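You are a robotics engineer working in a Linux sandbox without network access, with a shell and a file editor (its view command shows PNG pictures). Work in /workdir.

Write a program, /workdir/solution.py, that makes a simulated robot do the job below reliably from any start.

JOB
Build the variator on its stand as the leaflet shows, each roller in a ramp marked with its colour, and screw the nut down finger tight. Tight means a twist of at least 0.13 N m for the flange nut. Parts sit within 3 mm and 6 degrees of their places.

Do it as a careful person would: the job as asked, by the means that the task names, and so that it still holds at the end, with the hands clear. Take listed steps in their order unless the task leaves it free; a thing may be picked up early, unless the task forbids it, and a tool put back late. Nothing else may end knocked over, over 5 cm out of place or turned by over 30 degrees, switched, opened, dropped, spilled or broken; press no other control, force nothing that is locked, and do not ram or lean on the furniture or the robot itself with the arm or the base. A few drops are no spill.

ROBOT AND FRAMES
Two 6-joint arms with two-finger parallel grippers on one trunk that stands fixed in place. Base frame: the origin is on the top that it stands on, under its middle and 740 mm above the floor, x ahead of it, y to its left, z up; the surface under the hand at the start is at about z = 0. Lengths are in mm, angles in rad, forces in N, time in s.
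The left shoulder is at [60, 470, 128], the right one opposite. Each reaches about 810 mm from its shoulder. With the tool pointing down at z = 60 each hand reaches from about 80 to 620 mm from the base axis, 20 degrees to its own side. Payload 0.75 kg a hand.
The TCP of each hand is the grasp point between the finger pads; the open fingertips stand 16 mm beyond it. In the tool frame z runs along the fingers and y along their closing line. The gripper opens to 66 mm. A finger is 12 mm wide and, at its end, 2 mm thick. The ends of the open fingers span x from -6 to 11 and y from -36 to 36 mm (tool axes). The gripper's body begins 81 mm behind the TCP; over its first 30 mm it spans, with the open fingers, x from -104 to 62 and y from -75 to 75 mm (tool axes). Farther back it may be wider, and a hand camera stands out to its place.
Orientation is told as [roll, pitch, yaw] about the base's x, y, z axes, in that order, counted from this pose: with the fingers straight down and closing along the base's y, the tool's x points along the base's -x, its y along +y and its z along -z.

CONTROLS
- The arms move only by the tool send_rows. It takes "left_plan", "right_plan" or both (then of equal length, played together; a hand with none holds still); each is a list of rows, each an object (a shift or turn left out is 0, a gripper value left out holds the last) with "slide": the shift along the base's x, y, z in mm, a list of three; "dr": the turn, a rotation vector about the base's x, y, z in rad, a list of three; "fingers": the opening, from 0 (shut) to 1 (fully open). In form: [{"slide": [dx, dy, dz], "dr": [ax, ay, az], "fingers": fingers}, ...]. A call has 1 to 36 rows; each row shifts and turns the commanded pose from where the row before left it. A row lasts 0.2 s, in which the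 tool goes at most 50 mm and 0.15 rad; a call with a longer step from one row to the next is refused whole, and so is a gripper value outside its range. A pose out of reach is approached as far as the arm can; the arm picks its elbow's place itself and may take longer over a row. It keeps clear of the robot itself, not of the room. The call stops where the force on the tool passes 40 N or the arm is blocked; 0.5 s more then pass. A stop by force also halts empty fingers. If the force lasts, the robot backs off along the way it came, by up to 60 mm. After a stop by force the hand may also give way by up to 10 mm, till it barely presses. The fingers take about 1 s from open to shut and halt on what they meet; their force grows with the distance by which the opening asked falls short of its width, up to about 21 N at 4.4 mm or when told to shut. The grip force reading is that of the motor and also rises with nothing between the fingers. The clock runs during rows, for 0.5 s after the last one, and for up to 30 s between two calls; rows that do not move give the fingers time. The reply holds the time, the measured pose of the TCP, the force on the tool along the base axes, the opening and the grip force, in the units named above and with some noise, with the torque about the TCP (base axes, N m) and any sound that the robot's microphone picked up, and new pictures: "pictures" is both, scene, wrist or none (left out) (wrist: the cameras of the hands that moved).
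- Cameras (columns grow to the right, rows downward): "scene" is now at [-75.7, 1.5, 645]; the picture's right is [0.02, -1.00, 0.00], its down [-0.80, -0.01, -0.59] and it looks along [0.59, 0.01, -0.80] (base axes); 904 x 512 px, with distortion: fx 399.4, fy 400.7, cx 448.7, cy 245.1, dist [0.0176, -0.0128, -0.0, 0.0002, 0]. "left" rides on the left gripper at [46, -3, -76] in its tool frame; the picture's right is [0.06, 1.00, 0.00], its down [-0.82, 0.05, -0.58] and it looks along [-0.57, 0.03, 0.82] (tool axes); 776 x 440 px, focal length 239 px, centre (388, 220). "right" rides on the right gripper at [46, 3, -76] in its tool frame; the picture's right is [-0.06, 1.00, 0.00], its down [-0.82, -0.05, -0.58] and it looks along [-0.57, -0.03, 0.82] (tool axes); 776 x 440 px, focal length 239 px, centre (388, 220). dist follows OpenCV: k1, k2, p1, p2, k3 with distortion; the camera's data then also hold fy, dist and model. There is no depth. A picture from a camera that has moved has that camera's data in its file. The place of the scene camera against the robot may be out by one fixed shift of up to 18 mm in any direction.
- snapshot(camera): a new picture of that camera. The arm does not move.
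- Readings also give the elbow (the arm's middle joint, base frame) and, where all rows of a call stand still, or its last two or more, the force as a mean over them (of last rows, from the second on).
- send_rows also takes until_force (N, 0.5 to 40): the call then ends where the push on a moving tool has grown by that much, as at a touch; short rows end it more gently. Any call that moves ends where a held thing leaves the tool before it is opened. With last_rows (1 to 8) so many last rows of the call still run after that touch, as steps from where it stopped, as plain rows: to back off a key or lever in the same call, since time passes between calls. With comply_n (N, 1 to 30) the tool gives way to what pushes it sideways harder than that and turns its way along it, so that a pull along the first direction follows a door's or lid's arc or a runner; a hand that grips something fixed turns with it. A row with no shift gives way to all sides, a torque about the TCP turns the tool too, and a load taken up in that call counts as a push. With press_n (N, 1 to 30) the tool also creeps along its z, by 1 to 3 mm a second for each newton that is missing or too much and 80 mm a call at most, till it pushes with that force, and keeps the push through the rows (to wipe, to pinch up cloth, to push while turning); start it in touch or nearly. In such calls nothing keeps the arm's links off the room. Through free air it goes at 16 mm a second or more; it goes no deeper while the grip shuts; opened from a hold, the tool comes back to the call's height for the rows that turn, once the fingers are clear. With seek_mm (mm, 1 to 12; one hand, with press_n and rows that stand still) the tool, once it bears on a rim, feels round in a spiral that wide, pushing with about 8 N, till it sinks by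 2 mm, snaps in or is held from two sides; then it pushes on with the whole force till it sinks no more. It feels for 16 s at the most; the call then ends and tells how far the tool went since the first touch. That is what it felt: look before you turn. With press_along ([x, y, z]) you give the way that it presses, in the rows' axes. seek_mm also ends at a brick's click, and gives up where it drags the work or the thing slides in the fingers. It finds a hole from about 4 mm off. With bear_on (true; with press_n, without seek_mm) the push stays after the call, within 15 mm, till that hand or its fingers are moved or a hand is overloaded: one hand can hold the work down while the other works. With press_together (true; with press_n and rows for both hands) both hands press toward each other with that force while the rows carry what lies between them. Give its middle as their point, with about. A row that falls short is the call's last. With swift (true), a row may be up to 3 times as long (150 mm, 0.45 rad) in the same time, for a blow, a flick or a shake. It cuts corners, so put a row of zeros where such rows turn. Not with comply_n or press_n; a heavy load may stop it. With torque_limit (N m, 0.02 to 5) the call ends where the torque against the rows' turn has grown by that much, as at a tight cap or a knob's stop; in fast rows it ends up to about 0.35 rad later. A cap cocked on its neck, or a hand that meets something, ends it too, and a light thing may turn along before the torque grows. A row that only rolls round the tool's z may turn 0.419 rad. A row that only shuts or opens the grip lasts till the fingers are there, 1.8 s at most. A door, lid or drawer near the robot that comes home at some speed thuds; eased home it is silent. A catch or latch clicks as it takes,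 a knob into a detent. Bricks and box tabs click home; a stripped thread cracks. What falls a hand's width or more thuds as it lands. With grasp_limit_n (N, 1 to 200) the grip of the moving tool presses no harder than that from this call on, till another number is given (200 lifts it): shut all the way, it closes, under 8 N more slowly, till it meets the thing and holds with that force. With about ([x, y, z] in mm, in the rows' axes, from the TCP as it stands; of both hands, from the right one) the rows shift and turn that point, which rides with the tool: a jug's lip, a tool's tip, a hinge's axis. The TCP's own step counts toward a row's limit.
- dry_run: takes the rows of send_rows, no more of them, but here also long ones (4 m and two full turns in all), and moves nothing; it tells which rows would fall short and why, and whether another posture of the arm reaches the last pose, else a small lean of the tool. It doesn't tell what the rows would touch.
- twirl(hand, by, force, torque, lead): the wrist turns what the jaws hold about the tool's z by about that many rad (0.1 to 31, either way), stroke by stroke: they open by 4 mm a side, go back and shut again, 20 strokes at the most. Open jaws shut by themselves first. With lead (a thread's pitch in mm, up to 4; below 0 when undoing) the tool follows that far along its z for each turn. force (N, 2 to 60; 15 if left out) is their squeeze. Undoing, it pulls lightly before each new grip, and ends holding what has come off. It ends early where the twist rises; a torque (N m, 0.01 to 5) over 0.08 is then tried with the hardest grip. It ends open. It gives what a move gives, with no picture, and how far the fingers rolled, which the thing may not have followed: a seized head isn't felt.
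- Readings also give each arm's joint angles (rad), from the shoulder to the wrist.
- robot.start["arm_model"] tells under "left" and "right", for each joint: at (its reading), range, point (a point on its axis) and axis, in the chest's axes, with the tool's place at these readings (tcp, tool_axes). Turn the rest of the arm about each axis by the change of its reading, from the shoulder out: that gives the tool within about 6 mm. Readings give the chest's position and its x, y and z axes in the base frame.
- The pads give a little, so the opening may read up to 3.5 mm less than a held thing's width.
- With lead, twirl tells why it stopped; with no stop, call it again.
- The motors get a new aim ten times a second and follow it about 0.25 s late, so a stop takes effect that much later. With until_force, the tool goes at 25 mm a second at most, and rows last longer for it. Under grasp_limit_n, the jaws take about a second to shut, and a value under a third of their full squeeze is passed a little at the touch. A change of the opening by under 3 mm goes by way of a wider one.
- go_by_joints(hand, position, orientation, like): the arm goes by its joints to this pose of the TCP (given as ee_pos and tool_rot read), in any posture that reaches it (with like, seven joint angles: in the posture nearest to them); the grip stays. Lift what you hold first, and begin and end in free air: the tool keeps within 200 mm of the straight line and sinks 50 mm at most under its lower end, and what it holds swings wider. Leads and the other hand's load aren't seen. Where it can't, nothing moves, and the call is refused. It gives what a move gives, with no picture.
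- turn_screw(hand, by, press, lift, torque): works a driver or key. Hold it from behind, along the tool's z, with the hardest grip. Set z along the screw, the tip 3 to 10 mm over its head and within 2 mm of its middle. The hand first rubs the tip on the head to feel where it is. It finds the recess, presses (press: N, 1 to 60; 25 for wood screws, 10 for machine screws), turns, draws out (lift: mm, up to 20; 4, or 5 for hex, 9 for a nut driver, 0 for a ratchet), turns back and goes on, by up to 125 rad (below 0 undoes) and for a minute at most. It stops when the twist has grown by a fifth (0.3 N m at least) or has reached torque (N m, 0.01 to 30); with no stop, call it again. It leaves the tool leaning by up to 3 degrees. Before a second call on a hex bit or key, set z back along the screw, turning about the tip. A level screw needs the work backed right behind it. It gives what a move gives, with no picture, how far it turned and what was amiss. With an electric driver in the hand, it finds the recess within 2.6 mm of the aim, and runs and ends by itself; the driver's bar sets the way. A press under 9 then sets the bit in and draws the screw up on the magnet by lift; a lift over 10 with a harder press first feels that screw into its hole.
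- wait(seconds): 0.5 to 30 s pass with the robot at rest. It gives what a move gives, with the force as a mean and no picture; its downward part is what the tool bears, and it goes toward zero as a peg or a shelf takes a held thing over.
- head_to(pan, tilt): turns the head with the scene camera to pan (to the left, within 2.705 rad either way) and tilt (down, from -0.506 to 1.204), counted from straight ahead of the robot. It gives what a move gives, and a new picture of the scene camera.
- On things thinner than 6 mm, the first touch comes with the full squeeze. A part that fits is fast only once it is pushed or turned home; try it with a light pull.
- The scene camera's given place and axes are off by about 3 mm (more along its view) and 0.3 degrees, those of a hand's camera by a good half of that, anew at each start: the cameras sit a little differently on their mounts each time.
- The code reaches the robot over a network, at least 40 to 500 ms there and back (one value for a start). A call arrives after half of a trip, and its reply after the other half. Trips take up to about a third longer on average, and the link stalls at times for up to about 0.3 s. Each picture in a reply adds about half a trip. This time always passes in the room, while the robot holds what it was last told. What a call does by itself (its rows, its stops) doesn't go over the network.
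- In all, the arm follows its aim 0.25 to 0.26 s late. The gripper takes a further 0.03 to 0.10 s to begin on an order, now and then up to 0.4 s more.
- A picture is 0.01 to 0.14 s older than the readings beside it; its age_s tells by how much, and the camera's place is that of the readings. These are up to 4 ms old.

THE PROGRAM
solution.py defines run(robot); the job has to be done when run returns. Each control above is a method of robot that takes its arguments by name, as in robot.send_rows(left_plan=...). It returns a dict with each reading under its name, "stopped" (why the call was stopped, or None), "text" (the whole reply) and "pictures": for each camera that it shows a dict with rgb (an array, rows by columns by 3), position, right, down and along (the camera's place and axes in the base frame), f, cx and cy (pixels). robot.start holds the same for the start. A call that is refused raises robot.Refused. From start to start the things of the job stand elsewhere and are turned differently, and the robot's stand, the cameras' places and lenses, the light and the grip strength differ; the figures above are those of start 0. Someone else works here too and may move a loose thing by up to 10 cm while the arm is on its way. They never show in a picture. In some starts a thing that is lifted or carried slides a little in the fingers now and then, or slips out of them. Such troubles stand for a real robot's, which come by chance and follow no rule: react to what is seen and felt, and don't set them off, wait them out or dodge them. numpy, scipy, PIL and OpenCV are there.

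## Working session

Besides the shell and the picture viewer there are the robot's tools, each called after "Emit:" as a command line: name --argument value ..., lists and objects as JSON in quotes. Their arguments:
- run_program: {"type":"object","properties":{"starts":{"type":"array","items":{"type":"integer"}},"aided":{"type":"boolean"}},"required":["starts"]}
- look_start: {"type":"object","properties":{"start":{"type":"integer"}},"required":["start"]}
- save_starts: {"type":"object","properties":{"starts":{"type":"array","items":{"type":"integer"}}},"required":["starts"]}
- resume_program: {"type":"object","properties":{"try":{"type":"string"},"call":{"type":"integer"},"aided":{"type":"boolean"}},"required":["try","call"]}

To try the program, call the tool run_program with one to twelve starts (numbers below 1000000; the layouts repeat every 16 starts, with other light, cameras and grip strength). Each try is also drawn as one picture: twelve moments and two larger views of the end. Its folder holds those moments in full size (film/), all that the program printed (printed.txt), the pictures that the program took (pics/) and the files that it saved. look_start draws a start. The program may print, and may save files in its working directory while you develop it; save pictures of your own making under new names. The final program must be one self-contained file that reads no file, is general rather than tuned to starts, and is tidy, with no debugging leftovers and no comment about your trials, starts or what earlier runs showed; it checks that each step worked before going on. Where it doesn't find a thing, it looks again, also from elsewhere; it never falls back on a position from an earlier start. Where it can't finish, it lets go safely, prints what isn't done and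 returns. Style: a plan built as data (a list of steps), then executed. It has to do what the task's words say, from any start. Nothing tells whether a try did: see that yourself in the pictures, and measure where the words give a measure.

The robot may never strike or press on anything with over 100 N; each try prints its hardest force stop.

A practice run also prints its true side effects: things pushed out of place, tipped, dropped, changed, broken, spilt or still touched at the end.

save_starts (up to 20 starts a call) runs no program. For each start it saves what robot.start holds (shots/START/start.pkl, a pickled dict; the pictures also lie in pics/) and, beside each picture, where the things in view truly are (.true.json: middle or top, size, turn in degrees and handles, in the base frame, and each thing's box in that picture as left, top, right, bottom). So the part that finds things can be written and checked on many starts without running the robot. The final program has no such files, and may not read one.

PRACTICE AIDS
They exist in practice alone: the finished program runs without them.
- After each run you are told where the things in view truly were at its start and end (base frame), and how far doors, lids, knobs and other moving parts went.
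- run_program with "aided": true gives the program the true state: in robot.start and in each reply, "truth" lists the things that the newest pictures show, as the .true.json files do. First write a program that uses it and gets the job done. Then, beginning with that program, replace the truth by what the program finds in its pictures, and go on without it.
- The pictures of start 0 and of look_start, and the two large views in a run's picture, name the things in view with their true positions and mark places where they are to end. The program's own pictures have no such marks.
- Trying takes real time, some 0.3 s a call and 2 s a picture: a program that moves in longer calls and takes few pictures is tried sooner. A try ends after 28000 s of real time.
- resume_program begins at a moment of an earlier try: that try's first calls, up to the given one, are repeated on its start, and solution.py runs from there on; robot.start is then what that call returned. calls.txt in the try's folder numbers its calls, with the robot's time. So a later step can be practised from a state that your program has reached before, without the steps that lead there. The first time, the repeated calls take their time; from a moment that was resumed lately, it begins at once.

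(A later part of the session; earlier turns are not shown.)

```bash
cd /workdir; cat src/3_shapes.py src/4_arm.py
```

```text
# ---------------------------------------------------------------- the things, as edge models
# Each takes the eye's place in the thing's own frame, whose origin is the middle of its foot.

BOARD = np.array([130.0, 330.0, 10.0])             # half depth, half width, top
LEAFLET_RISE = unit(np.array([0.5, 0.0, 1.0]))
BASE = np.array([50.0, 65.0, 13.4])                # the same of the stand's base
SHAFT_TOP = 78.0


def board(eye):
    sides = []
    for normal, half, span in ((X, 130, 330), (-X, 130, 330), (Y, 330, 130), (-Y, 330, 130)):
        middle, across = half * normal + BOARD[2] * Z, span * np.cross(Z, normal)
        sides.append(line(middle - across, middle + across, normal, -BLUE, span // 6, 0.02))
    return join(sides)


def leaflet(eye):
    sides = [line(s * 210 * Y, s * 210 * Y + 200 * LEAFLET_RISE, s * Y, LIGHT, 15) for s in (-1, 1)]
    return join(sides + [line(-210 * Y, 210 * Y, -X, LIGHT, 40, 0.03)])


def stand_base(eye):
    sides = []
    for normal, half, span in ((X, 50, 65), (-X, 50, 65), (Y, 65, 50), (-Y, 65, 50)):
        middle = half * normal + (1.1 if eye @ normal > half else 13.4) * Z
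        across = span * np.cross(Z, normal)
        sides.append(line(middle - across, middle + across, normal, BLUE, 24, 0.05))
    return join(sides)


def shaft_end(eye):
    return join([flanks(5.95, 67, 75, eye, ANY, 5), near_side(ring(5.4, 76.7, ANY, 24), eye, False)])


def bare_stand(eye):
    low = join([stand_base(eye), ring(21.3, 22.6, -BLUE, 40), ring(13.1, 22.6, LIGHT, 24, -1)])
    return join([unhidden(low, eye, 8.5, 13, 78), flanks(7.3, 33, 61, eye, ANY, 10), shaft_end(eye)])


def sleeved_stand(eye):
    low = unhidden(join([stand_base(eye), ring(21.3, 22.6, -BLUE, 40)]), eye, 13, 13, 55)
    return join([unhidden(low, eye, 8.5, 13, 78), shaft_end(eye)])


def sleeve(eye):
    steep = abs(eye[2] - 19) > norm(eye[:2])
    parts = [flanks(12, 2, 36, eye, ANY, 6 if steep else 16)]
    for end, side in ((0, -1), (38, 1)):
        facing = side * (eye[2] - end) > 0
        if facing or not steep:
            parts.append(near_side(ring(12, end - 1.1 * side, LIGHT if steep else ANY, 32), eye))
        if facing:
            parts += [ring(10.6, end, ANY, 32), ring(7.35, end - 1.2 * side, LIGHT if steep else ANY, 24, -1)]
    return join(parts)


def pulley_sixth(tone):
    """One ramp, along x: the edges on the rim, and those down in the dish."""
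    rim = [ring(radius, 27, step, count, outward, span)
           for radius, outward in ((54.55, 1), (52.2, -1))
           for step, count, span in ((tone, 4, (-6.3, 6.3)), (ANY, 6, (10, 50)))]
    dish = [line([x, -5.85, z], [x, 5.85, z], out, tone, 4, 0.15) for x, z, out in ((39.05, 9.5, -X), (49.85, 12.1, X))]
    for side in (-1, 1):
        end = toward(side * 7.9 * DEG)
        rim.append(line(52.2 * end + 27 * Z, 54.55 * end + 27 * Z, side * Y, tone, 2, 0.35))
        dish.append(line([39.05, side * 5.85, 9.5], [49.85, side * 5.85, 12.1], side * Y, tone, 4, 0.15))
        dish += [line([22, side * y, 17.1], [48, side * y, 17.1], out * side * Y, LIGHT, 5)
                 for y, out in ((8.85, -1), (10.55, 1))]
    return join(rim), join(dish)


PULLEY_RIM, PULLEY_DISH = (join([turned(pulley_sixth((RED, GREEN)[k % 2])[level], k * 60 * DEG) for k in range(6)])
                           for level in (0, 1))


def pulley_rim(eye):
    return join([PULLEY_RIM, unhidden(ring(57, 2.95, ANY, 48), eye, 55.3, 4, 27)])


def pulley(eye):
    dish = unhidden(PULLEY_DISH, eye, 16.5, 11, 28)
    at_rim = dish.points + (27 - dish.points[:, 2:]) / (eye[2] - dish.points[:, 2:]) * (eye - dish.points)
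    return join([pulley_rim(eye), keep(dish, np.linalg.norm(at_rim[:, :2], axis=1) < 51.5),
                 ring(15.9, 28, LIGHT, 24), ring(13.8, 28, BRASS, 24)])


def roller(tone):
    def shape(eye):
        parts = [flanks(8.65, 0, 13.3, eye, tone, 8)]
        for end, side in ((0, -1), (13.3, 1)):
            averted = side * (eye[2] - end) < 0
            rim = near_side(ring(8.65, end, tone, 28), eye, averted)
            parts.append(rim._replace(out=rim.out * 0.01 + side * Z) if averted else rim)
        return join(parts)
    return shape


def plate(eye):
    parts = [ring(7.57, 20.5, LIGHT, 24, -1), near_side(ring(13.77, 20.5, LIGHT, 32), eye)]
    for angle in np.array([30, 150, 270]) * DEG:
        local = turn(-angle * Z) @ eye
        slide = [ring(50.6, 1, BRASS, 20, 1, (12, 108)), line([42.9, -2.8, 7.25], [42.9, 2.8, 7.25], X, ANY, 2, 0.3)]
        if local[0] > 39.2:
            slide.append(line([39.2, -6.9, 7.25], [39.2, 6.9, 7.25], -X, -BRASS, 6))
        for side in (-1, 1):
            y, slot = side * 6.9, side * 2.8
            flank = ([39.2, y, 7.25], [47.3, y, 7.25]) if side * local[1] < 6.9 else ([39.2, y, 5.1], [49.3, y, 1.5])
            slide += [line(*flank, side * Y, -BRASS, 5),
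                      line([42.9, slot, 7.25], [50.35, slot, 7.25], -side * Y, ANY, 3, 0.25),
                      line([50.35, slot, 7.25], [50.35, y, 7.25], X, ANY, 2, 0.3)]
        parts.append(turned(join(slide), angle))
    return join(parts)


def covered_pulley(eye):
    """The ramp plate, with the pulley's rim under it."""
    down = (PULLEY.seat - PLATE.seat) * Z
    rim = pulley_rim(eye - down)
    return join([plate(eye), rim._replace(points=rim.points + down)])


def nut(eye):
    flats = [turned(line([8.5, -4.9, 11.6], [8.5, 4.9, 11.6], X, ANY, 5, 0.2), k * 60 * DEG) for k in range(6)]
    return join(flats + [ring(5.5, 11.6, LIGHT, 20, -1), unhidden(ring(12, 1.6, ANY, 32), eye, 9.9, 3, 11.6)])


def fingertips(width):
    def shape(eye):
        parts = []
        for side in (-1, 1):
            tip, heel, back, edge = FINGER * [1, side, 1] + side * width / 2 * Y
            parts += [line(tip, heel, -side * Y, DARK, 8, 0.2),
                      line(heel, heel + 0.6 * (back - heel), -side * Y, DARK, 16, 0.07),
                      line(tip, tip + 0.55 * (edge - tip), X + Z, DARK, 16)]
        return join(parts)
    return shape


# ---------------------------------------------------------------- the parts

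# A way of lying on the bench: the tilt, the height of the middle, and the headings and spins that
# look different, all angles in degrees.
Rest = namedtuple("Rest", "tilt lift headings spins")

# width: between the fingers. grip: the height on its axis at which it is held, pad: that point's x
# in the tool frame, and depth: how far the fingertips go beyond it. seat: the height of its foot on
# the stand, and entry: that height as it first meets the stand or the parts on it.
Kind = namedtuple("Kind", "name shape radius height width grip pad depth seat entry rests")

SLEEVE = Kind("sleeve", sleeve, 12, 38, 24, 28, 3.4, 6, 16.5, SHAFT_TOP,
              [Rest(0, 19, [0], [0]), Rest(90, 12, range(0, 180, 12), [0])])
PULLEY = Kind("pulley", pulley, 57, 28, 31.8, 24, 3.4, 4.5, 24.2, SHAFT_TOP, [Rest(0, 14, [0], range(0, 120, 8))])
PLATE = Kind("ramp plate", plate, 51, 20.5, 27.5, 17.4, 3.4, 3.5, 43.6, SHAFT_TOP - 6,
             [Rest(0, 10.2, [0], range(0, 120, 8))])
NUT = Kind("flange nut", nut, 12, 11.6, 17, 7.6, 1.0, 3.4, 65.4, SHAFT_TOP,
           [Rest(0, 5.8, [0], [0, 20, 40]), Rest(35, 8, range(0, 360, 30), [0, 30])])
ROLLERS = RED_ROLLER, GREEN_ROLLER = [
    Kind(name, roller(tone), 8.65, 13.3, 13.3, 6.65, 3.4, -2.2, None, None,
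         [Rest(90, 8.65, range(0, 180, 15), [0]), Rest(0, 6.65, [0], [0])])
    for name, tone in (("red roller", RED), ("green roller", GREEN))]


def middle_of(kind, pose):
    return pose.points(kind.height / 2 * Z)


def stands(pose):
    return abs(pose.axis[2]) > 0.6


def end_for_end(kind, pose):
    return pose @ Pose(kind.height * Z, turn(np.pi * X))


def slack_of(kind, pose, shift):
    """How far a fit may stray from this pose: a small part that lies flat is taken to stay so."""
    askew = abs(wrap(pose.tilt, np.pi / 2)) > 0.2
    lean = 0.2 if askew else 0.1 if kind.radius > 20 else 0.03
    return [shift, shift, 3, lean, lean, 0.2]


def best_fit(view, shape, poses, radius, slack, tries=3):
    """Scans these poses over level shifts up to the radius, and fits the likeliest ones."""
    pixel = norm(poses[0].p - view.camera.p) / view.focal[0]
    step = max(1.3 * pixel, radius / 16)
    shifts = disc(radius, step)
    scores = scan(view, shape, poses, shifts, 0.8 * step / pixel)
    reach = int(2 + 2 * step / pixel)
    fits = []
    for _ in range(tries):
        i, j = np.unravel_index(scores.argmax(), scores.shape)
        fits.append(fit_shape(view, shape, poses[i].shifted(shifts[j]), slack, (reach, reach, 3, 2, 2)))
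        scores[i, np.linalg.norm(shifts - shifts[j], axis=1) < 3 * step] = 0
    return max(fits, key=lambda fit: fit.share)


def search(view, kind, spot, radius, floors):
    """The best fit of a part that lies in any of its ways near the line of sight to this spot."""
    fits = []
    for rest in kind.rests:
        turns = [turn(a * DEG * Z) @ turn(rest.tilt * DEG * Y) @ turn(b * DEG * Z)
                 for a in rest.headings for b in rest.spins]
        poses = [Pose(view.along_sight(spot, floor + rest.lift) - R[:, 2] * kind.height / 2, R)
                 for floor in floors for R in turns]
        fits.append(best_fit(view, kind.shape, poses, radius, slack_of(kind, poses[0], 8)))
    return max(fits, key=lambda fit: fit.share)


# ---------------------------------------------------------------- the arms

FULL_OPENING = 66.0
REACH = 580.0                                                  # shoulder to wrist, elbow still bent
PLAY = np.array([3.0, 17.0, 9.0, 5.0, 4.5, 4.0]) * 1e-3        # a joint lags its order by about this


# What a hand holds: the kind of part, its pose in the tool frame, and the opening that it takes.
Hold = namedtuple("Hold", "kind pose width")


class Arm:
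    """One arm. Its poses are true ones: the readings corrected by what its camera has measured."""

    def __init__(self, cell, side):
        start = cell.robot.start
        model = start["arm_model"][side]
        chest = Pose(np.array(start["chest position"]), np.array(start["chest axes"]).T)
        self.cell, self.side = cell, side
        self.used = [i for i, axis in enumerate(model["axis"]) if any(axis)]
        self.rest = np.array(model["at"])[self.used]
        self.limits = np.array(model["range"])[self.used]
        self.pivots = chest.points(np.array(model["point"])[self.used])
        self.axes = unit(np.array(model["axis"])[self.used] @ chest.R.T)
        self.tool = chest @ Pose(np.array(model["tcp"]), turn(turn_vector(np.array(model["tool_axes"]).T)))
        self.shoulder = self.pivots[1]
        self.hand_length = norm(self.tool.p - self.pivots[4])
        self.errors = np.zeros(15)
        self.sightings = []
        self.play, self.sag = PLAY.copy(), np.zeros(6)
        self.hold = None
        self.read(start)
        self.order = self.q.copy()
        tool = self.chain(self.q)[0]
        if norm(turn_vector(tool.R @ TOOL_DOWN)) < 0.1:         # it was told to point straight down
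            self.order = self.solve(Pose(tool.p, TOOL_DOWN), self.q)
        self.mount = self.chain(self.q)[0].inverse() @ camera_of(start["pictures"][side])

    # -- kinematics

    def chain(self, q):
        """The tool's pose at these joint angles, and its Jacobian."""
        link, axes, pivots = Pose(np.zeros(3), np.eye(3)), [], []
        turns = turn(self.axes * (q - self.rest)[:, None])
        for axis, pivot, R in zip(self.axes, self.pivots, turns):
            axes.append(link.R @ axis)
            pivots.append(link.points(pivot))
            link = link @ Pose(pivot - R @ pivot, R)
        tool = link @ self.tool
        return tool, np.r_[np.cross(axes, tool.p - np.array(pivots)).T, np.array(axes).T]

    def solve(self, pose, q):
        """The joint angles near q that give this pose, or None."""
        for _ in range(40):
            tool, jacobian = self.chain(q)
            miss = np.r_[pose.p - tool.p, turn_vector(pose.R @ tool.R.T)]
            step = np.linalg.lstsq(jacobian, miss, rcond=1e-7)[0]
            q = q + step * min(1.0, 0.3 / max(abs(step).max(), 1e-12))
            if abs(step).max() < 1e-6:
                return q
        return None

    def true_pose(self, q, errors=None):
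        """errors: six joint offsets, the base's shift, and the tool's shift and turn."""
        e = self.errors if errors is None else errors
        return (self.chain(q + e[:6])[0] @ Pose(e[9:12], turn(e[12:]))).shifted(e[6:9])

    def joints_for(self, pose, seed=None):
        """The readings at which the tool truly has this pose; None if it is out of reach."""
        e = self.errors
        plain = pose.shifted(-e[6:9]) @ Pose(e[9:12], turn(e[12:])).inverse()
        wrist = plain.p - self.hand_length * plain.axis - self.shoulder
        if norm(wrist) > REACH + 14:
            return None
        if seed is None:
            bearing = heading(wrist) * self.axes[0, 2]
            roll = wrap(heading(wrist) - heading(plain.R[:, 1]) + np.pi / 2) * (self.axes[5] @ self.tool.axis)
            seed = np.array([bearing, 0.2, 1.3, 0.0, 1.5, roll])
        q = self.solve(plain, seed + e[:6])
        if q is None:
            return None
        q = q - e[:6]
        inside = np.all((q > self.limits[:, 0] + 0.03) & (q < self.limits[:, 1] - 0.03))
        return q if inside else None

    def stretch(self, pose):
        """How far from the shoulder the wrist is with the tool at this pose."""
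        return norm(pose.p - self.errors[6:9] - self.hand_length * pose.axis - self.shoulder)

    def reaches(self, *poses):
        """Whether the arm takes these poses with room to spare in its joints."""
        if not all(220 < self.stretch(pose) < REACH for pose in poses):
            return False
        low, high = self.limits.T
        return all(q is not None and q[4] > 0.35 and np.all((q > low + 0.1) & (q < high - 0.1))
                   for q in map(self.joints_for, poses))

    def within_reach(self, pose):
        """The pose, drawn in toward the shoulder as far as need be."""
        for by in range(0, 200, 5):
            drawn = pose.shifted(-by * toward(self.bearing(pose.p)))
            if self.stretch(drawn) <= REACH:
                return drawn
        raise Failed(f"the {self.side} hand cannot reach {pose.p.round()}")

    def bearing(self, point):
        return heading(point - self.shoulder)

    def read(self, reply):
        angles = Rotation.from_euler("xyz", reply[self.side + "_tool_rot"])
        told = Pose(np.array(reply[self.side + "_ee_pos"], float), angles.as_matrix() @ TOOL_DOWN)
        rough = np.array(reply[self.side + "_joint angles"])[self.used]
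        exact = self.solve(told, rough)
        self.q = exact if exact is not None and abs(exact - rough).max() < 0.02 else rough
        self.width = reply[self.side + "_width"]
        self.twist = abs(np.dot(reply[self.side + "_wrist_torque"], told.axis))
        self.picture = reply["pictures"].get(self.side) if reply.get("pictures") else None

    @property
    def pose(self):
        return self.true_pose(self.q)

    def calibrate(self, camera):
        """Learns the arm's errors from one more true pose of its camera."""
        self.sightings.append((self.q.copy(), camera))
        spread = np.r_[np.array([1, 0.5, 0.7, 3, 3, 4]) * DEG, [12, 12, 3], [1, 1, 1], np.full(3, 0.2 * DEG)]

        def misses(errors):
            found = [(self.true_pose(q, errors), seen @ self.mount.inverse()) for q, seen in self.sightings]
            return np.concatenate([errors / spread] + [
                np.r_[(a.p - b.p) / 0.4, turn_vector(a.R @ b.R.T) / (0.12 * DEG)] for a, b in found])

        self.errors = least_squares(misses, self.errors, x_scale=spread).x

    # -- moving

    def track(self, goals, pace):
        """Joint angles along straight lines through the goals, a row apart."""
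        track = [self.q]
        for goal in goals:
            first, begin = track[-1], self.true_pose(track[-1])
            last = self.joints_for(goal)
            if last is None:
                raise Failed(f"the {self.side} hand cannot reach {goal.p.round()}")
            turning = max(norm(turn_vector(goal.R @ begin.R.T)), abs(last - first)[3:].max())
            rows = int(np.ceil(max(norm(goal.p - begin.p) / pace, turning / 0.12, 1)))
            for t in np.arange(1, rows) / rows:
                between = first + t * (last - first)
                wanted = Pose(begin.p + t * (goal.p - begin.p), self.true_pose(between).R)
                straight = self.joints_for(wanted, between)
                track.append(between if straight is None else straight)
            track.append(last)
        return np.array(track)

    def play_rows(self, rows, order, look=False, **limits):
        """Plays rows that lead to this joint order, and tells why they were stopped, if they were."""
        self.order = order
        for first in range(0, len(rows), 36):
            pictures = "wrist" if look and first + 36 >= len(rows) else "none"
            reply = self.cell.call("send_rows", pictures=pictures, **{self.side + "_plan": rows[first:first + 36]}, **limits)
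            if reply["stopped"]:
                self.order = self.q.copy()
                break
        if self.hold and self.width < self.hold.width - 5:
            lost, self.hold = self.hold.kind, None
            raise Failed(f"the {lost.name} slipped out of the {self.side} hand")
        return reply["stopped"]

    def send(self, orders, opening=None, look=False):
        """Plays these joint orders as rows."""
        rows, poses = [], [self.chain(q)[0] for q in [self.order] + list(orders)]
        for a, b in zip(poses, poses[1:]):
            slide, dr = b.p - a.p, turn_vector(b.R @ a.R.T)
            parts = int(max(norm(slide) / 49, norm(dr) / 0.147)) + 1
            rows += [{"slide": (slide / parts).tolist(), "dr": (dr / parts).tolist()} for _ in range(parts)]
        if opening is not None:
            rows[0]["fingers"] = opening / FULL_OPENING
        stopped = self.play_rows(rows, orders[-1], look)
        if stopped:
            raise Failed(f"the {self.side} hand was stopped: {stopped}")

    def roll(self, by, step, look=False, **limits):
        """Turns the last joint alone, and tells whether a limit stopped it."""
        count = int(np.ceil(abs(by) / step))
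        row = {"dr": (self.chain(self.order)[0].axis * by / count).tolist()}
        return bool(self.play_rows([row] * count, self.order + by * np.eye(6)[5], look, **limits))

    def move(self, *goals, pace=35.0, opening=None, look=False, free=True):
        """Goes through these poses. Each joint is led by its friction, so that it keeps to the
        track, and is eased at the end. A free move, which touches nothing, also teaches that lead."""
        track = self.track(goals, pace)
        sense = np.sign(np.diff(track, axis=0)) * (np.ptp(track, axis=0) > 3e-4)
        orders = [track[0] + 0.8 * sense[0] * self.play] + list(track[1:] + sense * self.play)
        orders += [orders[-1], track[-1]]
        self.send([q + self.sag for q in orders], opening, look)
        if free:
            short = np.clip(track[-1] - self.q, -0.02, 0.02) * abs(sense[-1])
            self.sag += 0.55 * short
            self.play = np.clip(self.play + 0.3 * short * sense[-1], 0.3 * PLAY, 2.5 * PLAY)

    def settle(self, goal, within=0.4):
        """Goes to a pose and corrects until the readings agree with it."""
        for _ in range(5):
            miss = goal.p - self.pose.p
            if norm(miss * [1, 1, 0.5]) < within and norm(turn_vector(goal.R @ self.pose.R.T)) < within * DEG:
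                break
            self.move(goal, pace=12.0)

    def relax(self):
        """Stops pushing against whatever the hand touches."""
        self.send([self.q + self.sag])

    def set_fingers(self, opening):
        self.hold = None
        self.play_rows([{"fingers": opening / FULL_OPENING}], self.order)

    def look(self, tool=None):
        """The hand camera's view, in the frame in which the tool has this pose."""
        if self.picture is None:
            self.picture = self.cell.robot.snapshot(camera=self.side)["pictures"][self.side]
        tool = tool or self.pose
        view = View(self.picture, tool @ self.mount)
        view.hide_fingers(tool, self.width)
        return view
```

```bash
cd /workdir; cat src/5_bench.py src/6_grips.py
```

```text
# ---------------------------------------------------------------- the bench, from the scene camera

# An upright cylinder that the hands keep away from.
Post = namedtuple("Post", "p radius top")
MAST_RADIUS = 35.0
ROBOT_POSTS = [Post(np.zeros(3), 66, 40)] + [
    Post(np.array([60.0, y, 0]), radius, top) for y in (-470, 470) for radius, top in ((128, 30), (85, 170))]
RAIL_TOP = 13.5                                                # the rollers lie between low rails
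SAME_SPOT = 22.0
CELL = 2.0                                                     # the side of a cell of the chart


def grid(xs, ys, step):
    """A level grid of points at the height of the board's top."""
    return np.stack(np.meshgrid(np.arange(*xs, step), np.arange(*ys, step), [BOARD[2]], indexing="ij"), -1)[:, :, 0]


def blurred(image, mm):
    return cv2.GaussianBlur(image.astype(np.float32), (0, 0), mm / CELL)


def stand_out(chart):
    """How far each cell's colour departs from its surroundings; long straight edges don't count."""
    changes = []
    for size in ((41, 1, 1), (1, 41, 1)):
        plain = median_filter(chart, size=size)
        changes.append(np.linalg.norm(chart - plain, axis=2) / (plain.mean(2) + 10))
    return np.minimum(*changes)


class Bench:
    """Where the board, the stand and the leaflet are, and where the parts seem to lie."""

    def __init__(self, picture):
        view, area = View(picture), grid((50, 600), (-540, 400), CELL)
        red, _, blue = sample(view.rgb, view.project(area)).transpose(2, 0, 1)
        warmth = (red - blue) / (red + blue + 20)
        bluest = area[np.unravel_index(blurred(warmth, 25).argmin(), warmth.shape)]
        size = tuple(int(2 * half / CELL) for half in BOARD[1::-1])
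        wood = cv2.boxFilter(warmth, -1, size, borderType=cv2.BORDER_CONSTANT)
        middle = flat(area[np.unravel_index(wood.argmax(), wood.shape)])

        poses = [upright(middle + dz * Z, a * DEG) for a in range(-12, 13, 2) for dz in (-12, 0, 12)]
        top = best_fit(view, board, poses, 40, [30, 30, 30, 1e-3, 1e-3, 0.1])
        self.board = upright(flat(top.pose.p), top.pose.yaw)
        self.camera_error = top.pose.p[2] * Z
        view = self.view_of(picture)

        poses = [upright(bluest, self.board.yaw + a * DEG) for a in range(-90, 90, 10)]
        base = best_fit(view, stand_base, poses, 30, [20, 20, 0.1, 1e-3, 1e-3, 0.1])
        if min(top.share, base.share) < 0.4:
            raise Failed("the board with the stand is not in view")
        self.stand = upright(flat(base.pose.p) + BOARD[2] * Z, base.pose.yaw)

        behind = self.board.points((BOARD[0] + 50) * X)
        poses = [upright(behind + y * Y, a * DEG) for a in range(-12, 13, 3) for y in (-100, 0, 100)]
        sheet = best_fit(view, leaflet, poses, 70, [30, 30, 1, 0.01, 0.05, 0.1])
        self.leaflet = sheet.pose if sheet.share > 0.3 else self.board @ upright((BOARD[0] + 15) * X)

        self.area = self.board.points(grid((-290, 260), (-480, 450), CELL))
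        self.fixtures = ROBOT_POSTS + [Post(self.stand.p, 22, 33), Post(self.stand.p, 10, BOARD[2] + SHAFT_TOP)]
        self.spots, self.parts = {}, []

    def view_of(self, picture):
        return View(picture, camera_of(picture).shifted(-self.camera_error))

    # -- heights

    def off_board(self, points):
        """How far these points lie beyond the board's edge; below 0 on it."""
        return np.max(abs(self.board.inverse().points(points)[..., :2]) - BOARD[:2], -1)

    def off_base(self, points):
        return np.max(abs(self.stand.inverse().points(points)[..., :2]) - BASE[:2], -1)

    def floor(self, points, margin=0.0):
        return BOARD[2] * (self.off_board(points) < margin) + BASE[2] * (self.off_base(points) < margin)

    def floors(self, spot, radius):
        """The heights on which a thing near this spot may lie."""
        return sorted({float(self.floor(spot, margin)) for margin in (-radius, 0, radius)})

    def ground(self, points, margin, but=None):
        """The height of what stands under these points, or within the margin of them, leaving out
        the part at the spot `but`."""
        height = self.floor(points, margin)
        sheet = self.leaflet.inverse().points(points)
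        slope = (sheet[..., 0] + margin + 5) * LEAFLET_RISE[2] / LEAFLET_RISE[0]
        height = np.maximum(height, np.minimum(slope, 275) * (abs(sheet[..., 1]) < 215 + margin))
        for post in self.fixtures + self.others(but):
            inside = np.hypot(points[..., 0] - post.p[0], points[..., 1] - post.p[1]) < post.radius + margin
            height = np.maximum(height, post.top * inside)
        return height

    # -- the loose parts

    def others(self, spot):
        return [post for post in self.parts if spot is None or norm(flat(post.p - spot)) > SAME_SPOT]

    def forget(self, kind, spot):
        self.parts = self.others(spot)
        self.spots[kind.name] = [s for s in self.spots[kind.name] if norm(flat(s - spot)) > SAME_SPOT]

    def note(self, kind, pose):
        spot = middle_of(kind, pose)
        self.forget(kind, spot)
        self.spots[kind.name].insert(0, spot)
        radius = kind.radius if stands(pose) else np.hypot(kind.radius, kind.height / 2)
        self.parts.append(Post(spot, radius, pose.points(cylinder(kind.radius, kind.height))[:, 2].max()))

    def peaks(self, score, least, apart, count):
        """The places where the score is highest."""
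        score, found = score.copy(), []
        while len(found) < count and score.max() > least:
            found.append(self.area[np.unravel_index(score.argmax(), score.shape)])
            score[np.linalg.norm(self.area - found[-1], axis=2) < apart] = 0
        return found

    def survey(self, view, loose):
        """Lists for each kind of loose part the spots where one may lie, the likeliest first."""
        pixels = view.project(self.area)
        chart = sample(view.rgb, pixels)
        view.hide(self.leaflet.points([s * 215 * Y + t * LEAFLET_RISE for s in (-1, 1) for t in (-4, 300)]))
        for post in self.fixtures:
            if post.top > RAIL_TOP:
                view.hide(flat(post.p) + cylinder(post.radius + 2, post.top))
        self.spots, self.parts = {kind.name: [] for kind in loose}, []

        light = chart.sum(2) + 20
        busy = np.hypot(*np.gradient(np.log(light))) * blurred(view.sees(pixels), 3) ** 8 * (abs(self.off_base(self.area)) > 8)
        brass = (2 * chart[..., 1] - chart[..., 0] - chart[..., 2]) / light
        for kind, score in ((PULLEY, blurred(busy, 22)), (PLATE, blurred(brass, 20) - blurred(brass, 60))):
            if kind in loose:
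                fits = [search(view, kind, spot, 24, self.floors(spot, 50))
                        for spot in self.peaks(score * view.sees(pixels), 0, 60, 2)]
                self.rank(view, kind, fits, [fit.share for fit in fits])

        hue = (chart[..., 0] - chart[..., 1]) / (chart[..., 0] + chart[..., 1] + 10)
        hue = blurred(hue - median_filter(hue, size=(1, 23)), 3.5) * view.sees(pixels) * (abs(self.off_base(self.area)) > 5)
        for kind, sign in zip(ROLLERS, (1, -1)):
            spots = [view.along_sight(spot, self.floor(spot) + kind.radius) for spot in self.peaks(sign * hue, 0.13, 16, 5)]
            self.spots[kind.name] = spots
            for spot in spots[:loose.count(kind)]:
                self.parts.append(Post(spot, 11, spot[2] + kind.radius))
                view.hide(spot + cylinder(13, 18) - 9 * Z)

        steel = [kind for kind in (SLEEVE, NUT) if kind in loose]
        size = blurred(stand_out(chart) * view.sees(pixels), 6)
        spots = self.peaks(size, 0.08, 40, 4)
        fits = {kind.name: [search(view, kind, spot, 18, self.floors(spot, 25)) for spot in spots] for kind in steel}
        likeness = {name: np.array([fit.share for fit in found]) for name, found in fits.items()}
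        for kind in steel:
            lead = len(steel) * likeness[kind.name] - sum(likeness.values())
            self.rank(view, kind, fits[kind.name], lead + (np.arange(len(spots)) < len(steel)) - 0.01 * np.arange(len(spots)))

    def rank(self, view, kind, fits, merits):
        poses = [fits[i].pose for i in np.argsort(merits)[::-1]]
        self.spots[kind.name] = [middle_of(kind, pose) for pose in poses]
        for pose in poses[:1]:
            self.note(kind, pose)
            view.hide(pose.points(cylinder(kind.radius, kind.height)))

    def places(self, kind, near, shoulder):
        """Free and level places for this part, in easy reach from the shoulder, the best first."""
        places = self.board.points(grid((-240, 130), (-400, 400), 8)).reshape(-1, 3)
        reach = np.linalg.norm((places - shoulder)[:, :2], axis=1)
        handy = (reach > 260) & (reach < 535) & (np.linalg.norm(places[:, :2], axis=1) > MAST_RADIUS + 95)
        places, reach = places[handy], reach[handy]
        places[:, 2] = self.floor(places)
        radius = max(kind.radius, 0.6 * kind.height)
        room = np.zeros(len(places))
        for spare in (4, 12, 25, 40):
            around = np.concatenate([ring(r, 0, ANY, 20).points for r in np.linspace(0, radius + spare, 5)])
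            level = np.all(self.ground(places[:, None] + around, 4, near) == places[:, 2:], axis=1)
            room[level] = spare
        cost = np.linalg.norm(places - near, axis=1) + 3 * np.maximum(reach - 480, 0) - 6 * room
        chosen = []
        for place in places[room > 0][np.argsort(cost[room > 0])]:
            if all(norm(place - other) > 30 for other in chosen):
                chosen.append(place)
        return chosen[:40]


# ---------------------------------------------------------------- choosing grips and ways

HAND_BODY = np.array([[x, y, z] for x in np.linspace(-104, 62, 9) for y in np.linspace(-75, 75, 9) for z in (-81, -115)]
                     + [point for z in (-150, -200, -240) for point in ring(55, z, ANY, 12).points])
LEANS = np.array([0, 10, -10, 20, -20, 30, -30, 40, -40, 45, -45, 50]) * DEG
SPARE_OPENING = 18.0
CRUISING = 60.0                                                # over the tallest loose part


def hand_points(opening):
    """Points on the hand's skin, in the tool frame."""
    finger = np.array([[x, opening / 2 + y, FINGERTIP[2] - back] for back in (0, 10, 22, 36, 55, 75)
                       for x in np.linspace(-1.2 - 0.38 * back, 8.9 + 0.1 * back, 2 + back // 20)
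                       for y in np.linspace(0, 2.5 + 0.45 * back, 2 + back // 30)])
    return np.concatenate([finger, finger * [1, -1, 1], HAND_BODY])


def near_mast(tool, points):
    return np.linalg.norm(tool.points(points)[:, :2], axis=1).min() < MAST_RADIUS


def backed(tool, by):
    return tool.shifted(-by * tool.axis)


def yaw_of(tool):
    return heading(tool.R[:, 1]) - np.pi / 2


def width_of(kind, part):
    return 2 * kind.radius if kind in ROLLERS and stands(part) else kind.width


def lies_as_fitted(kind, part):
    return not stands(part) if kind in ROLLERS else part.axis[2] > 0.6


def grip_pose(kind, part, closing, lean):
    """The tool's pose for holding a part with the fingers closing along this direction."""
    up = part.axis * np.sign(part.axis[2]) if stands(part) else Z
    down = unit(closing * (closing @ up) - up)
    R = np.c_[np.cross(closing, down), closing, down] @ turn(-lean * Y)
    depth = kind.depth if lies_as_fitted(kind, part) else min(6.0, kind.grip - 2)
    beyond = (depth - 5 * abs(np.sin(lean))) / np.cos(lean)
    return Pose(part.points(kind.grip * Z) - R @ [kind.pad, 0, FINGERTIP[2] - beyond], R)


class Planner:
    """Chooses poses which the arms reach, and at which the hands touch nothing else."""

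    def __init__(self, bench, builder):
        self.bench, self.builder = bench, builder

    def lack(self, tool, points, margin, but=None):
        """How much higher the tool would have to be for these points of it to be clear."""
        world = tool.points(points)
        room = 1 + 0.08 * np.clip(FINGERTIP[2] - points[:, 2], 0, 120)
        return np.max(self.bench.ground(world, margin, but) + room - world[:, 2])

    def allows(self, arm, tool, opening, margin, but):
        """Whether the hand can come in to this pose along its fingers."""
        way = [tool, backed(tool, 20), backed(tool, 40)]
        if arm.stretch(way[-1]) > REACH:
            return False
        points = hand_points(opening)
        clear = all(self.lack(pose, points, margin, but) < 0 and not near_mast(pose, points) for pose in way)
        return clear and arm.reaches(way[0], way[-1])

    def viewpoint(self, arm, spot, distance, swivel=0.0, least_lean=0.0):
        """A pose from which the fingers point at the spot, or None."""
        points = hand_points(FULL_OPENING)
        for lean in least_lean + np.arange(0, 0.8, 0.15):
            tool = backed(Pose(spot, tool_turn(arm.bearing(spot) + swivel, lean)), distance)
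            tool = tool.shifted(max(0, self.lack(tool, points, 12) + 10, CRUISING + 20 - tool.p[2]) * Z)
            if arm.reaches(tool) and not near_mast(tool, points):
                return tool
        return None

    def route(self, arm, goal):
        """Poses that lead to the goal at a height at which the hand and its load clear everything."""
        points = hand_points(arm.width if arm.hold else FULL_OPENING)
        if arm.hold:
            kind = arm.hold.kind
            load = [cylinder(radius, kind.height) for radius in np.arange(kind.radius, 0, -14)]
            points = np.concatenate([points, arm.hold.pose.points(np.concatenate(load))])
        way = [arm.true_pose(q) for q in arm.track([goal], 12.0)]
        height = max(tool.p[2] + max(self.lack(tool, points, 10) + 7, CRUISING - tool.points(points)[:, 2].min())
                     for tool in way)
        detour = [tool.shifted(50 * unit(flat(tool.p))) for tool in way if near_mast(tool, points)]
        stops = [way[0]] * bool(way[0].p[2] < height - 2) + detour[len(detour) // 2:][:1] + [goal] * bool(goal.p[2] < height - 2)
        return [arm.within_reach(tool.at_height(height)) for tool in stops] + [goal]

    def grips(self, arm, kind, part, leans, margin):
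        """The poses in which this arm can take the part, the handiest first."""
        if stands(part):
            closings = [part.R @ toward(a * DEG) for a in range(0, 360, 60 if kind is NUT else 15)]
        else:
            across = part.axis if kind in ROLLERS else unit(np.cross(Z, part.axis))
            closings = [across, -across]
        spot, rated = middle_of(kind, part), []
        for closing in closings:
            for lean in leans:
                tool = grip_pose(kind, part, closing, lean)
                swivel = abs(wrap(yaw_of(tool) - arm.bearing(spot)))
                rated.append((2 * abs(lean) + np.pi - tool.tilt + 0.3 * swivel, tool))
        for _, tool in sorted(rated, key=lambda pair: pair[0]):
            if self.allows(arm, tool, width_of(kind, part) + SPARE_OPENING, margin, spot):
                yield tool

    def fitting_grip(self, kind, part, margins=(8, 1)):
        """A grip of the building hand with which the part can go on the stand, or None."""
        if not lies_as_fitted(kind, part):
            return None
        leans = [0.0] if kind is NUT or kind in ROLLERS else LEANS[abs(LEANS) < 0.4]
        return next((tool for margin in margins for tool in self.grips(self.builder, kind, part, leans, margin)), None)

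    def landing(self, arm, kind, held, places, level):
        """A pose in which a part that is held like this can be set down, with its axis level or
        upright, so that the building hand can go on with it; or None."""
        axis = TOOL_DOWN @ held.axis
        R = swing(axis, unit(flat(axis)) if level else Z) @ TOOL_DOWN
        if R[2, 2] > -0.3:
            return None
        for place in places:
            for swivel in np.array([0, 30, -30, 60, -60, 90, -90, 120, -120, 150, -150]) * DEG:
                turned_to = turn((arm.bearing(place) + swivel) * Z) @ R @ held.R
                part = Pose(place + level * (kind.radius * Z - kind.height / 2 * turned_to[:, 2]), turned_to)
                if not self.allows(arm, part @ held.inverse(), 2 * SPARE_OPENING + 12, 8, None):
                    continue
                if lies_as_fitted(kind, part):
                    if self.fitting_grip(kind, part, [10]):
                        return part
                    break
                if next(self.grips(self.builder, kind, part, LEANS[abs(LEANS) > 0.6], 10), None):
                    return part
        return None

    def transfer(self, arm, kind, part):
        """A way of bringing a part to where, and how, the building hand needs it: the part's pose
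        as it is taken, the grip, and the pose in which it is set down."""
        spot = middle_of(kind, part)
        self.bench.forget(kind, spot)
        places = self.bench.places(kind, spot, self.builder.shoulder)
        ways = [part, end_for_end(kind, part)] if kind is SLEEVE and not stands(part) else [part]
        choices = [(not stands(part), LEANS)]
        if not lies_as_fitted(kind, part):
            choices.insert(0, (stands(part), LEANS[abs(LEANS) > 0.4]))
        for margin in (8, 1):
            for level, leans in choices:
                for way in ways:
                    for tool in islice(self.grips(arm, kind, way, leans, margin), 12):
                        landing = self.landing(arm, kind, tool.inverse() @ way, places, level)
                        if landing:
                            return way, tool, landing
        raise Failed(f"no way was found to take the {kind.name} from {spot.round()}")
```

```bash
cd /workdir; cat src/7_cell.py
```

```text
# ---------------------------------------------------------------- handling the parts

HEAD_POSES = [(0.0, 0.95), (0.3, 1.0), (-0.3, 1.0)]
FOUND = 0.5                                                    # share of edges that shows a part

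# The uppermost thing on the stand, from which the hands take their bearings: its shape and pose,
# and the height of its foot on the stand.
Landmark = namedtuple("Landmark", "shape pose seat")


class Cell:
    """The robot at its bench: it finds parts, takes them and carries them."""

    def __init__(self, robot):
        self.robot = robot
        self.arms = self.left, self.right = Arm(self, "left"), Arm(self, "right")
        self.bench = self.planner = self.landmark = None
        self.loose = [SLEEVE, PULLEY, PLATE, NUT] + 3 * ROLLERS

    def call(self, control, **arguments):
        reply = getattr(self.robot, control)(**arguments)
        for arm in self.arms:
            arm.read(reply)
        return reply

    def travel(self, arm, goal, opening=None, look=False):
        arm.move(*self.planner.route(arm, goal), pace=22.0 if arm.hold else 35.0, opening=opening, look=look)

    def park(self, arm):
        home = Pose(flat(arm.shoulder) + [270, 0, 200], TOOL_DOWN)
        if norm(arm.pose.p - home.p) < 30:
            return
        if self.planner:
            self.travel(arm, home)
        else:
            arm.move(arm.within_reach(arm.pose.at_height(max(arm.pose.p[2], home.p[2]))), home)

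    def survey(self, head=0):
        """Clears the scene camera's view and looks the bench over."""
        for arm in sorted(self.arms, key=lambda arm: abs(arm.pose.p[1] - arm.shoulder[1])):
            self.park(arm)
        pan, tilt = HEAD_POSES[head % len(HEAD_POSES)]
        picture = self.call("head_to", pan=pan, tilt=tilt)["pictures"]["scene"]
        if self.bench:
            self.bench.survey(self.bench.view_of(picture), self.loose)
            return
        bench = Bench(picture)
        bench.survey(bench.view_of(picture), self.loose)
        bench.fixtures += [Post(spot, 36, RAIL_TOP) for kind in ROLLERS for spot in bench.spots[kind.name][:3]]
        self.bench, self.planner = bench, Planner(bench, self.right)
        self.landmark = Landmark(bare_stand, bench.stand, 0.0)

    def call_up(self, arm):
        """Makes room for an arm, and has it measure its errors against the stand if it hasn't yet."""
        self.park(self.left if arm is self.right else self.right)
        if len(arm.sightings) >= 2:
            return
        shape, known, _ = self.landmark
        tips = []
        for swivel, lean, distance in ((-0.55, 0, 150), (0.45, 0.3, 130), (-1.35, 0.15, 125), (0, 0, 115)):
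            tool = self.planner.viewpoint(arm, self.bench.stand.p, distance, swivel, lean)
            if tool is None or len(arm.sightings) == 3:
                continue
            self.travel(arm, tool, FULL_OPENING, look=True)
            fit = fit_shape(View(arm.picture, arm.mount), fingertips(arm.width), upright(np.zeros(3)),
                            [2, 2, 2, 1e-4, 1e-4, 1e-4], (10, 7, 5, 3, 2, 2))
            if fit.share > max(tips, default=FOUND):
                arm.mount = arm.mount.shifted(-fit.pose.p)
                tips.append(fit.share)
            view, slack = arm.look(), [20, 20, 20, 0.1, 0.1, 0.1]
            poses = [Pose(known.p + dz * Z, turn(a * DEG * Z) @ known.R) for a in range(-9, 10, 3) for dz in (-10, 0, 10)]
            fit = best_fit(view, shape, poses, 25 if arm.sightings else 50, slack)
            fit = max(fit, fit_shape(view, shape, fit.pose, slack, (12, 8, 6, 4, 3, 2, 2)), key=lambda fit: fit.share)
            if fit.share > FOUND:
                arm.calibrate(known @ fit.pose.inverse() @ view.camera)
        if len(arm.sightings) < 2:
            raise Failed(f"the {arm.side} hand's camera did not make out the stand")

    # -- finding

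    def inspect(self, kind, spot):
        """Looks closely at a spot; gives the arm that looked and the part's pose, or None."""
        left, right = (norm(flat(spot - arm.shoulder)) for arm in self.arms)
        arm = self.right if right < max(left, 590) else self.left
        self.call_up(arm)
        tool = next(filter(None, (self.planner.viewpoint(arm, spot, 80, swivel) for swivel in (0, 0.7, -0.7, 1.4, -1.4))), None)
        if tool is None:
            return None
        self.travel(arm, tool, FULL_OPENING, look=True)
        fit = search(arm.look(), kind, spot, 28, self.bench.floors(spot, kind.radius + 15))
        if fit.share < FOUND:
            return None
        self.bench.forget(kind, spot)
        self.bench.note(kind, fit.pose)
        return arm, fit.pose

    def find(self, kind):
        """Looks where the part was last seen, and then ever more widely."""
        for again, count in enumerate((1, 2, 3, 4)):
            if again:
                self.survey(again - 1)
            for spot in self.bench.spots[kind.name][:count]:
                found = self.inspect(kind, spot)
                if found:
                    return found
        raise Failed(f"no {kind.name} was found")

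    # -- taking and setting down

    def follow(self, arm, kind, part, shift):
        """The part's pose as the hand sees it now."""
        fit = fit_shape(arm.look(), kind.shape, part, slack_of(kind, part, shift), (2 * shift, 6, 4, 3, 2, 2))
        if fit.share < 0.8 * FOUND or norm(fit.pose.p - part.p) > 2.5 * shift:
            raise Failed(f"the {kind.name} is no longer where it was seen")
        return fit.pose

    def pick(self, arm, kind, part, tool):
        """Takes a part with this grip, looking again on the way in."""
        grip, width = part.inverse() @ tool, width_of(kind, part)
        tips = tool.points(FINGERTIP)
        clear = 8 + np.max((tips - part.points(cylinder(min(kind.radius, 16), kind.height))) @ tool.axis)
        self.travel(arm, backed(tool, clear + 15), width + SPARE_OPENING)
        arm.move(backed(tool, clear), pace=12.0, look=True)
        part = self.follow(arm, kind, part, 5)
        arm.move(backed(part @ grip, clear - 4), part @ grip, pace=8.0)
        for _ in range(3):
            arm.settle(part @ grip, 0.7)
            part = self.follow(arm, kind, part, 3)
            if norm((part @ grip).p - arm.pose.p) < 1.3:
                break
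        held = arm.pose.inverse() @ part
        arm.set_fingers(0)
        if abs(arm.width - width + 0.7) > 2.5:
            arm.set_fingers(width + SPARE_OPENING)
            raise Failed(f"the fingers did not close well on the {kind.name}")
        self.bench.forget(kind, middle_of(kind, part))
        arm.hold = Hold(kind, held.shifted(-held.points(kind.grip * Z)[1] * Y), arm.width)
        arm.move(arm.within_reach(arm.pose.shifted(22 * Z)), pace=10.0, look=True)
        self.check_hold(arm)

    def check_hold(self, arm):
        """Measures how the part lies in the fingers; it may have slid or swung there."""
        kind, held, _ = arm.hold
        view, slack = arm.look(upright(np.zeros(3))), [2, 0.7, 2, 0.02, 0.05, 0.02]
        fit = fit_shape(view, kind.shape, held, slack)
        if fit.share < FOUND:
            pivot = Pose(held.points(kind.grip * Z), np.eye(3))
            poses = [(pivot @ Pose(dz * Z, turn(a * DEG * Y)) @ pivot.inverse()) @ held
                     for dz in (-3, 0, 3, 6, 10) for a in range(-24, 25, 8)]
            slid = best_fit(view, kind.shape, poses, 6, slack)
            fit = slid if slid.share > fit.share + 0.1 else fit
        if fit.share > 0.5 * FOUND:
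            arm.hold = arm.hold._replace(pose=fit.pose)

    def let_go(self, arm, spare, rise):
        arm.relax()
        arm.set_fingers(arm.width + spare)
        arm.move(arm.within_reach(arm.pose.shifted(rise * Z)), pace=10.0, free=False)

    def set_down(self, arm, landing):
        kind = arm.hold.kind
        self.travel(arm, landing.shifted(14 * Z) @ arm.hold.pose.inverse(), look=True)
        self.check_hold(arm)
        tool = landing @ arm.hold.pose.inverse()
        arm.move(tool.shifted(6 * Z), pace=8.0)
        for depth in (2, 6, 10):
            arm.move(tool.shifted(-depth * Z), pace=4.0, free=False)
            if arm.pose.p[2] > tool.p[2] - depth + 1.8:
                break
        self.let_go(arm, SPARE_OPENING, 25)
        self.bench.note(kind, landing)

    def put_aside(self, arm):
        """Sets down whatever the hand holds."""
        kind, held, _ = arm.hold
        places = self.bench.places(kind, arm.pose.p, self.right.shoulder)
        for level in (kind in ROLLERS, kind not in ROLLERS):
            landing = self.planner.landing(arm, kind, held, places, level)
            if landing:
                return self.set_down(arm, landing)
        raise Failed(f"no place was found for the {kind.name}")

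    def fetch(self, kind):
        """Gets a part into the right hand, passing it over or setting it upright first if need be."""
        for arm in self.arms:
            if arm.hold:
                self.put_aside(arm)
        for _ in range(5):
            arm, part = self.find(kind)
            tool = self.planner.fitting_grip(kind, part) if arm is self.right else None
            if tool:
                return self.pick(arm, kind, part, tool)
            part, tool, landing = self.planner.transfer(arm, kind, part)
            self.pick(arm, kind, part, tool)
            self.set_down(arm, landing)
        raise Failed(f"the {kind.name} could not be brought within reach")
```

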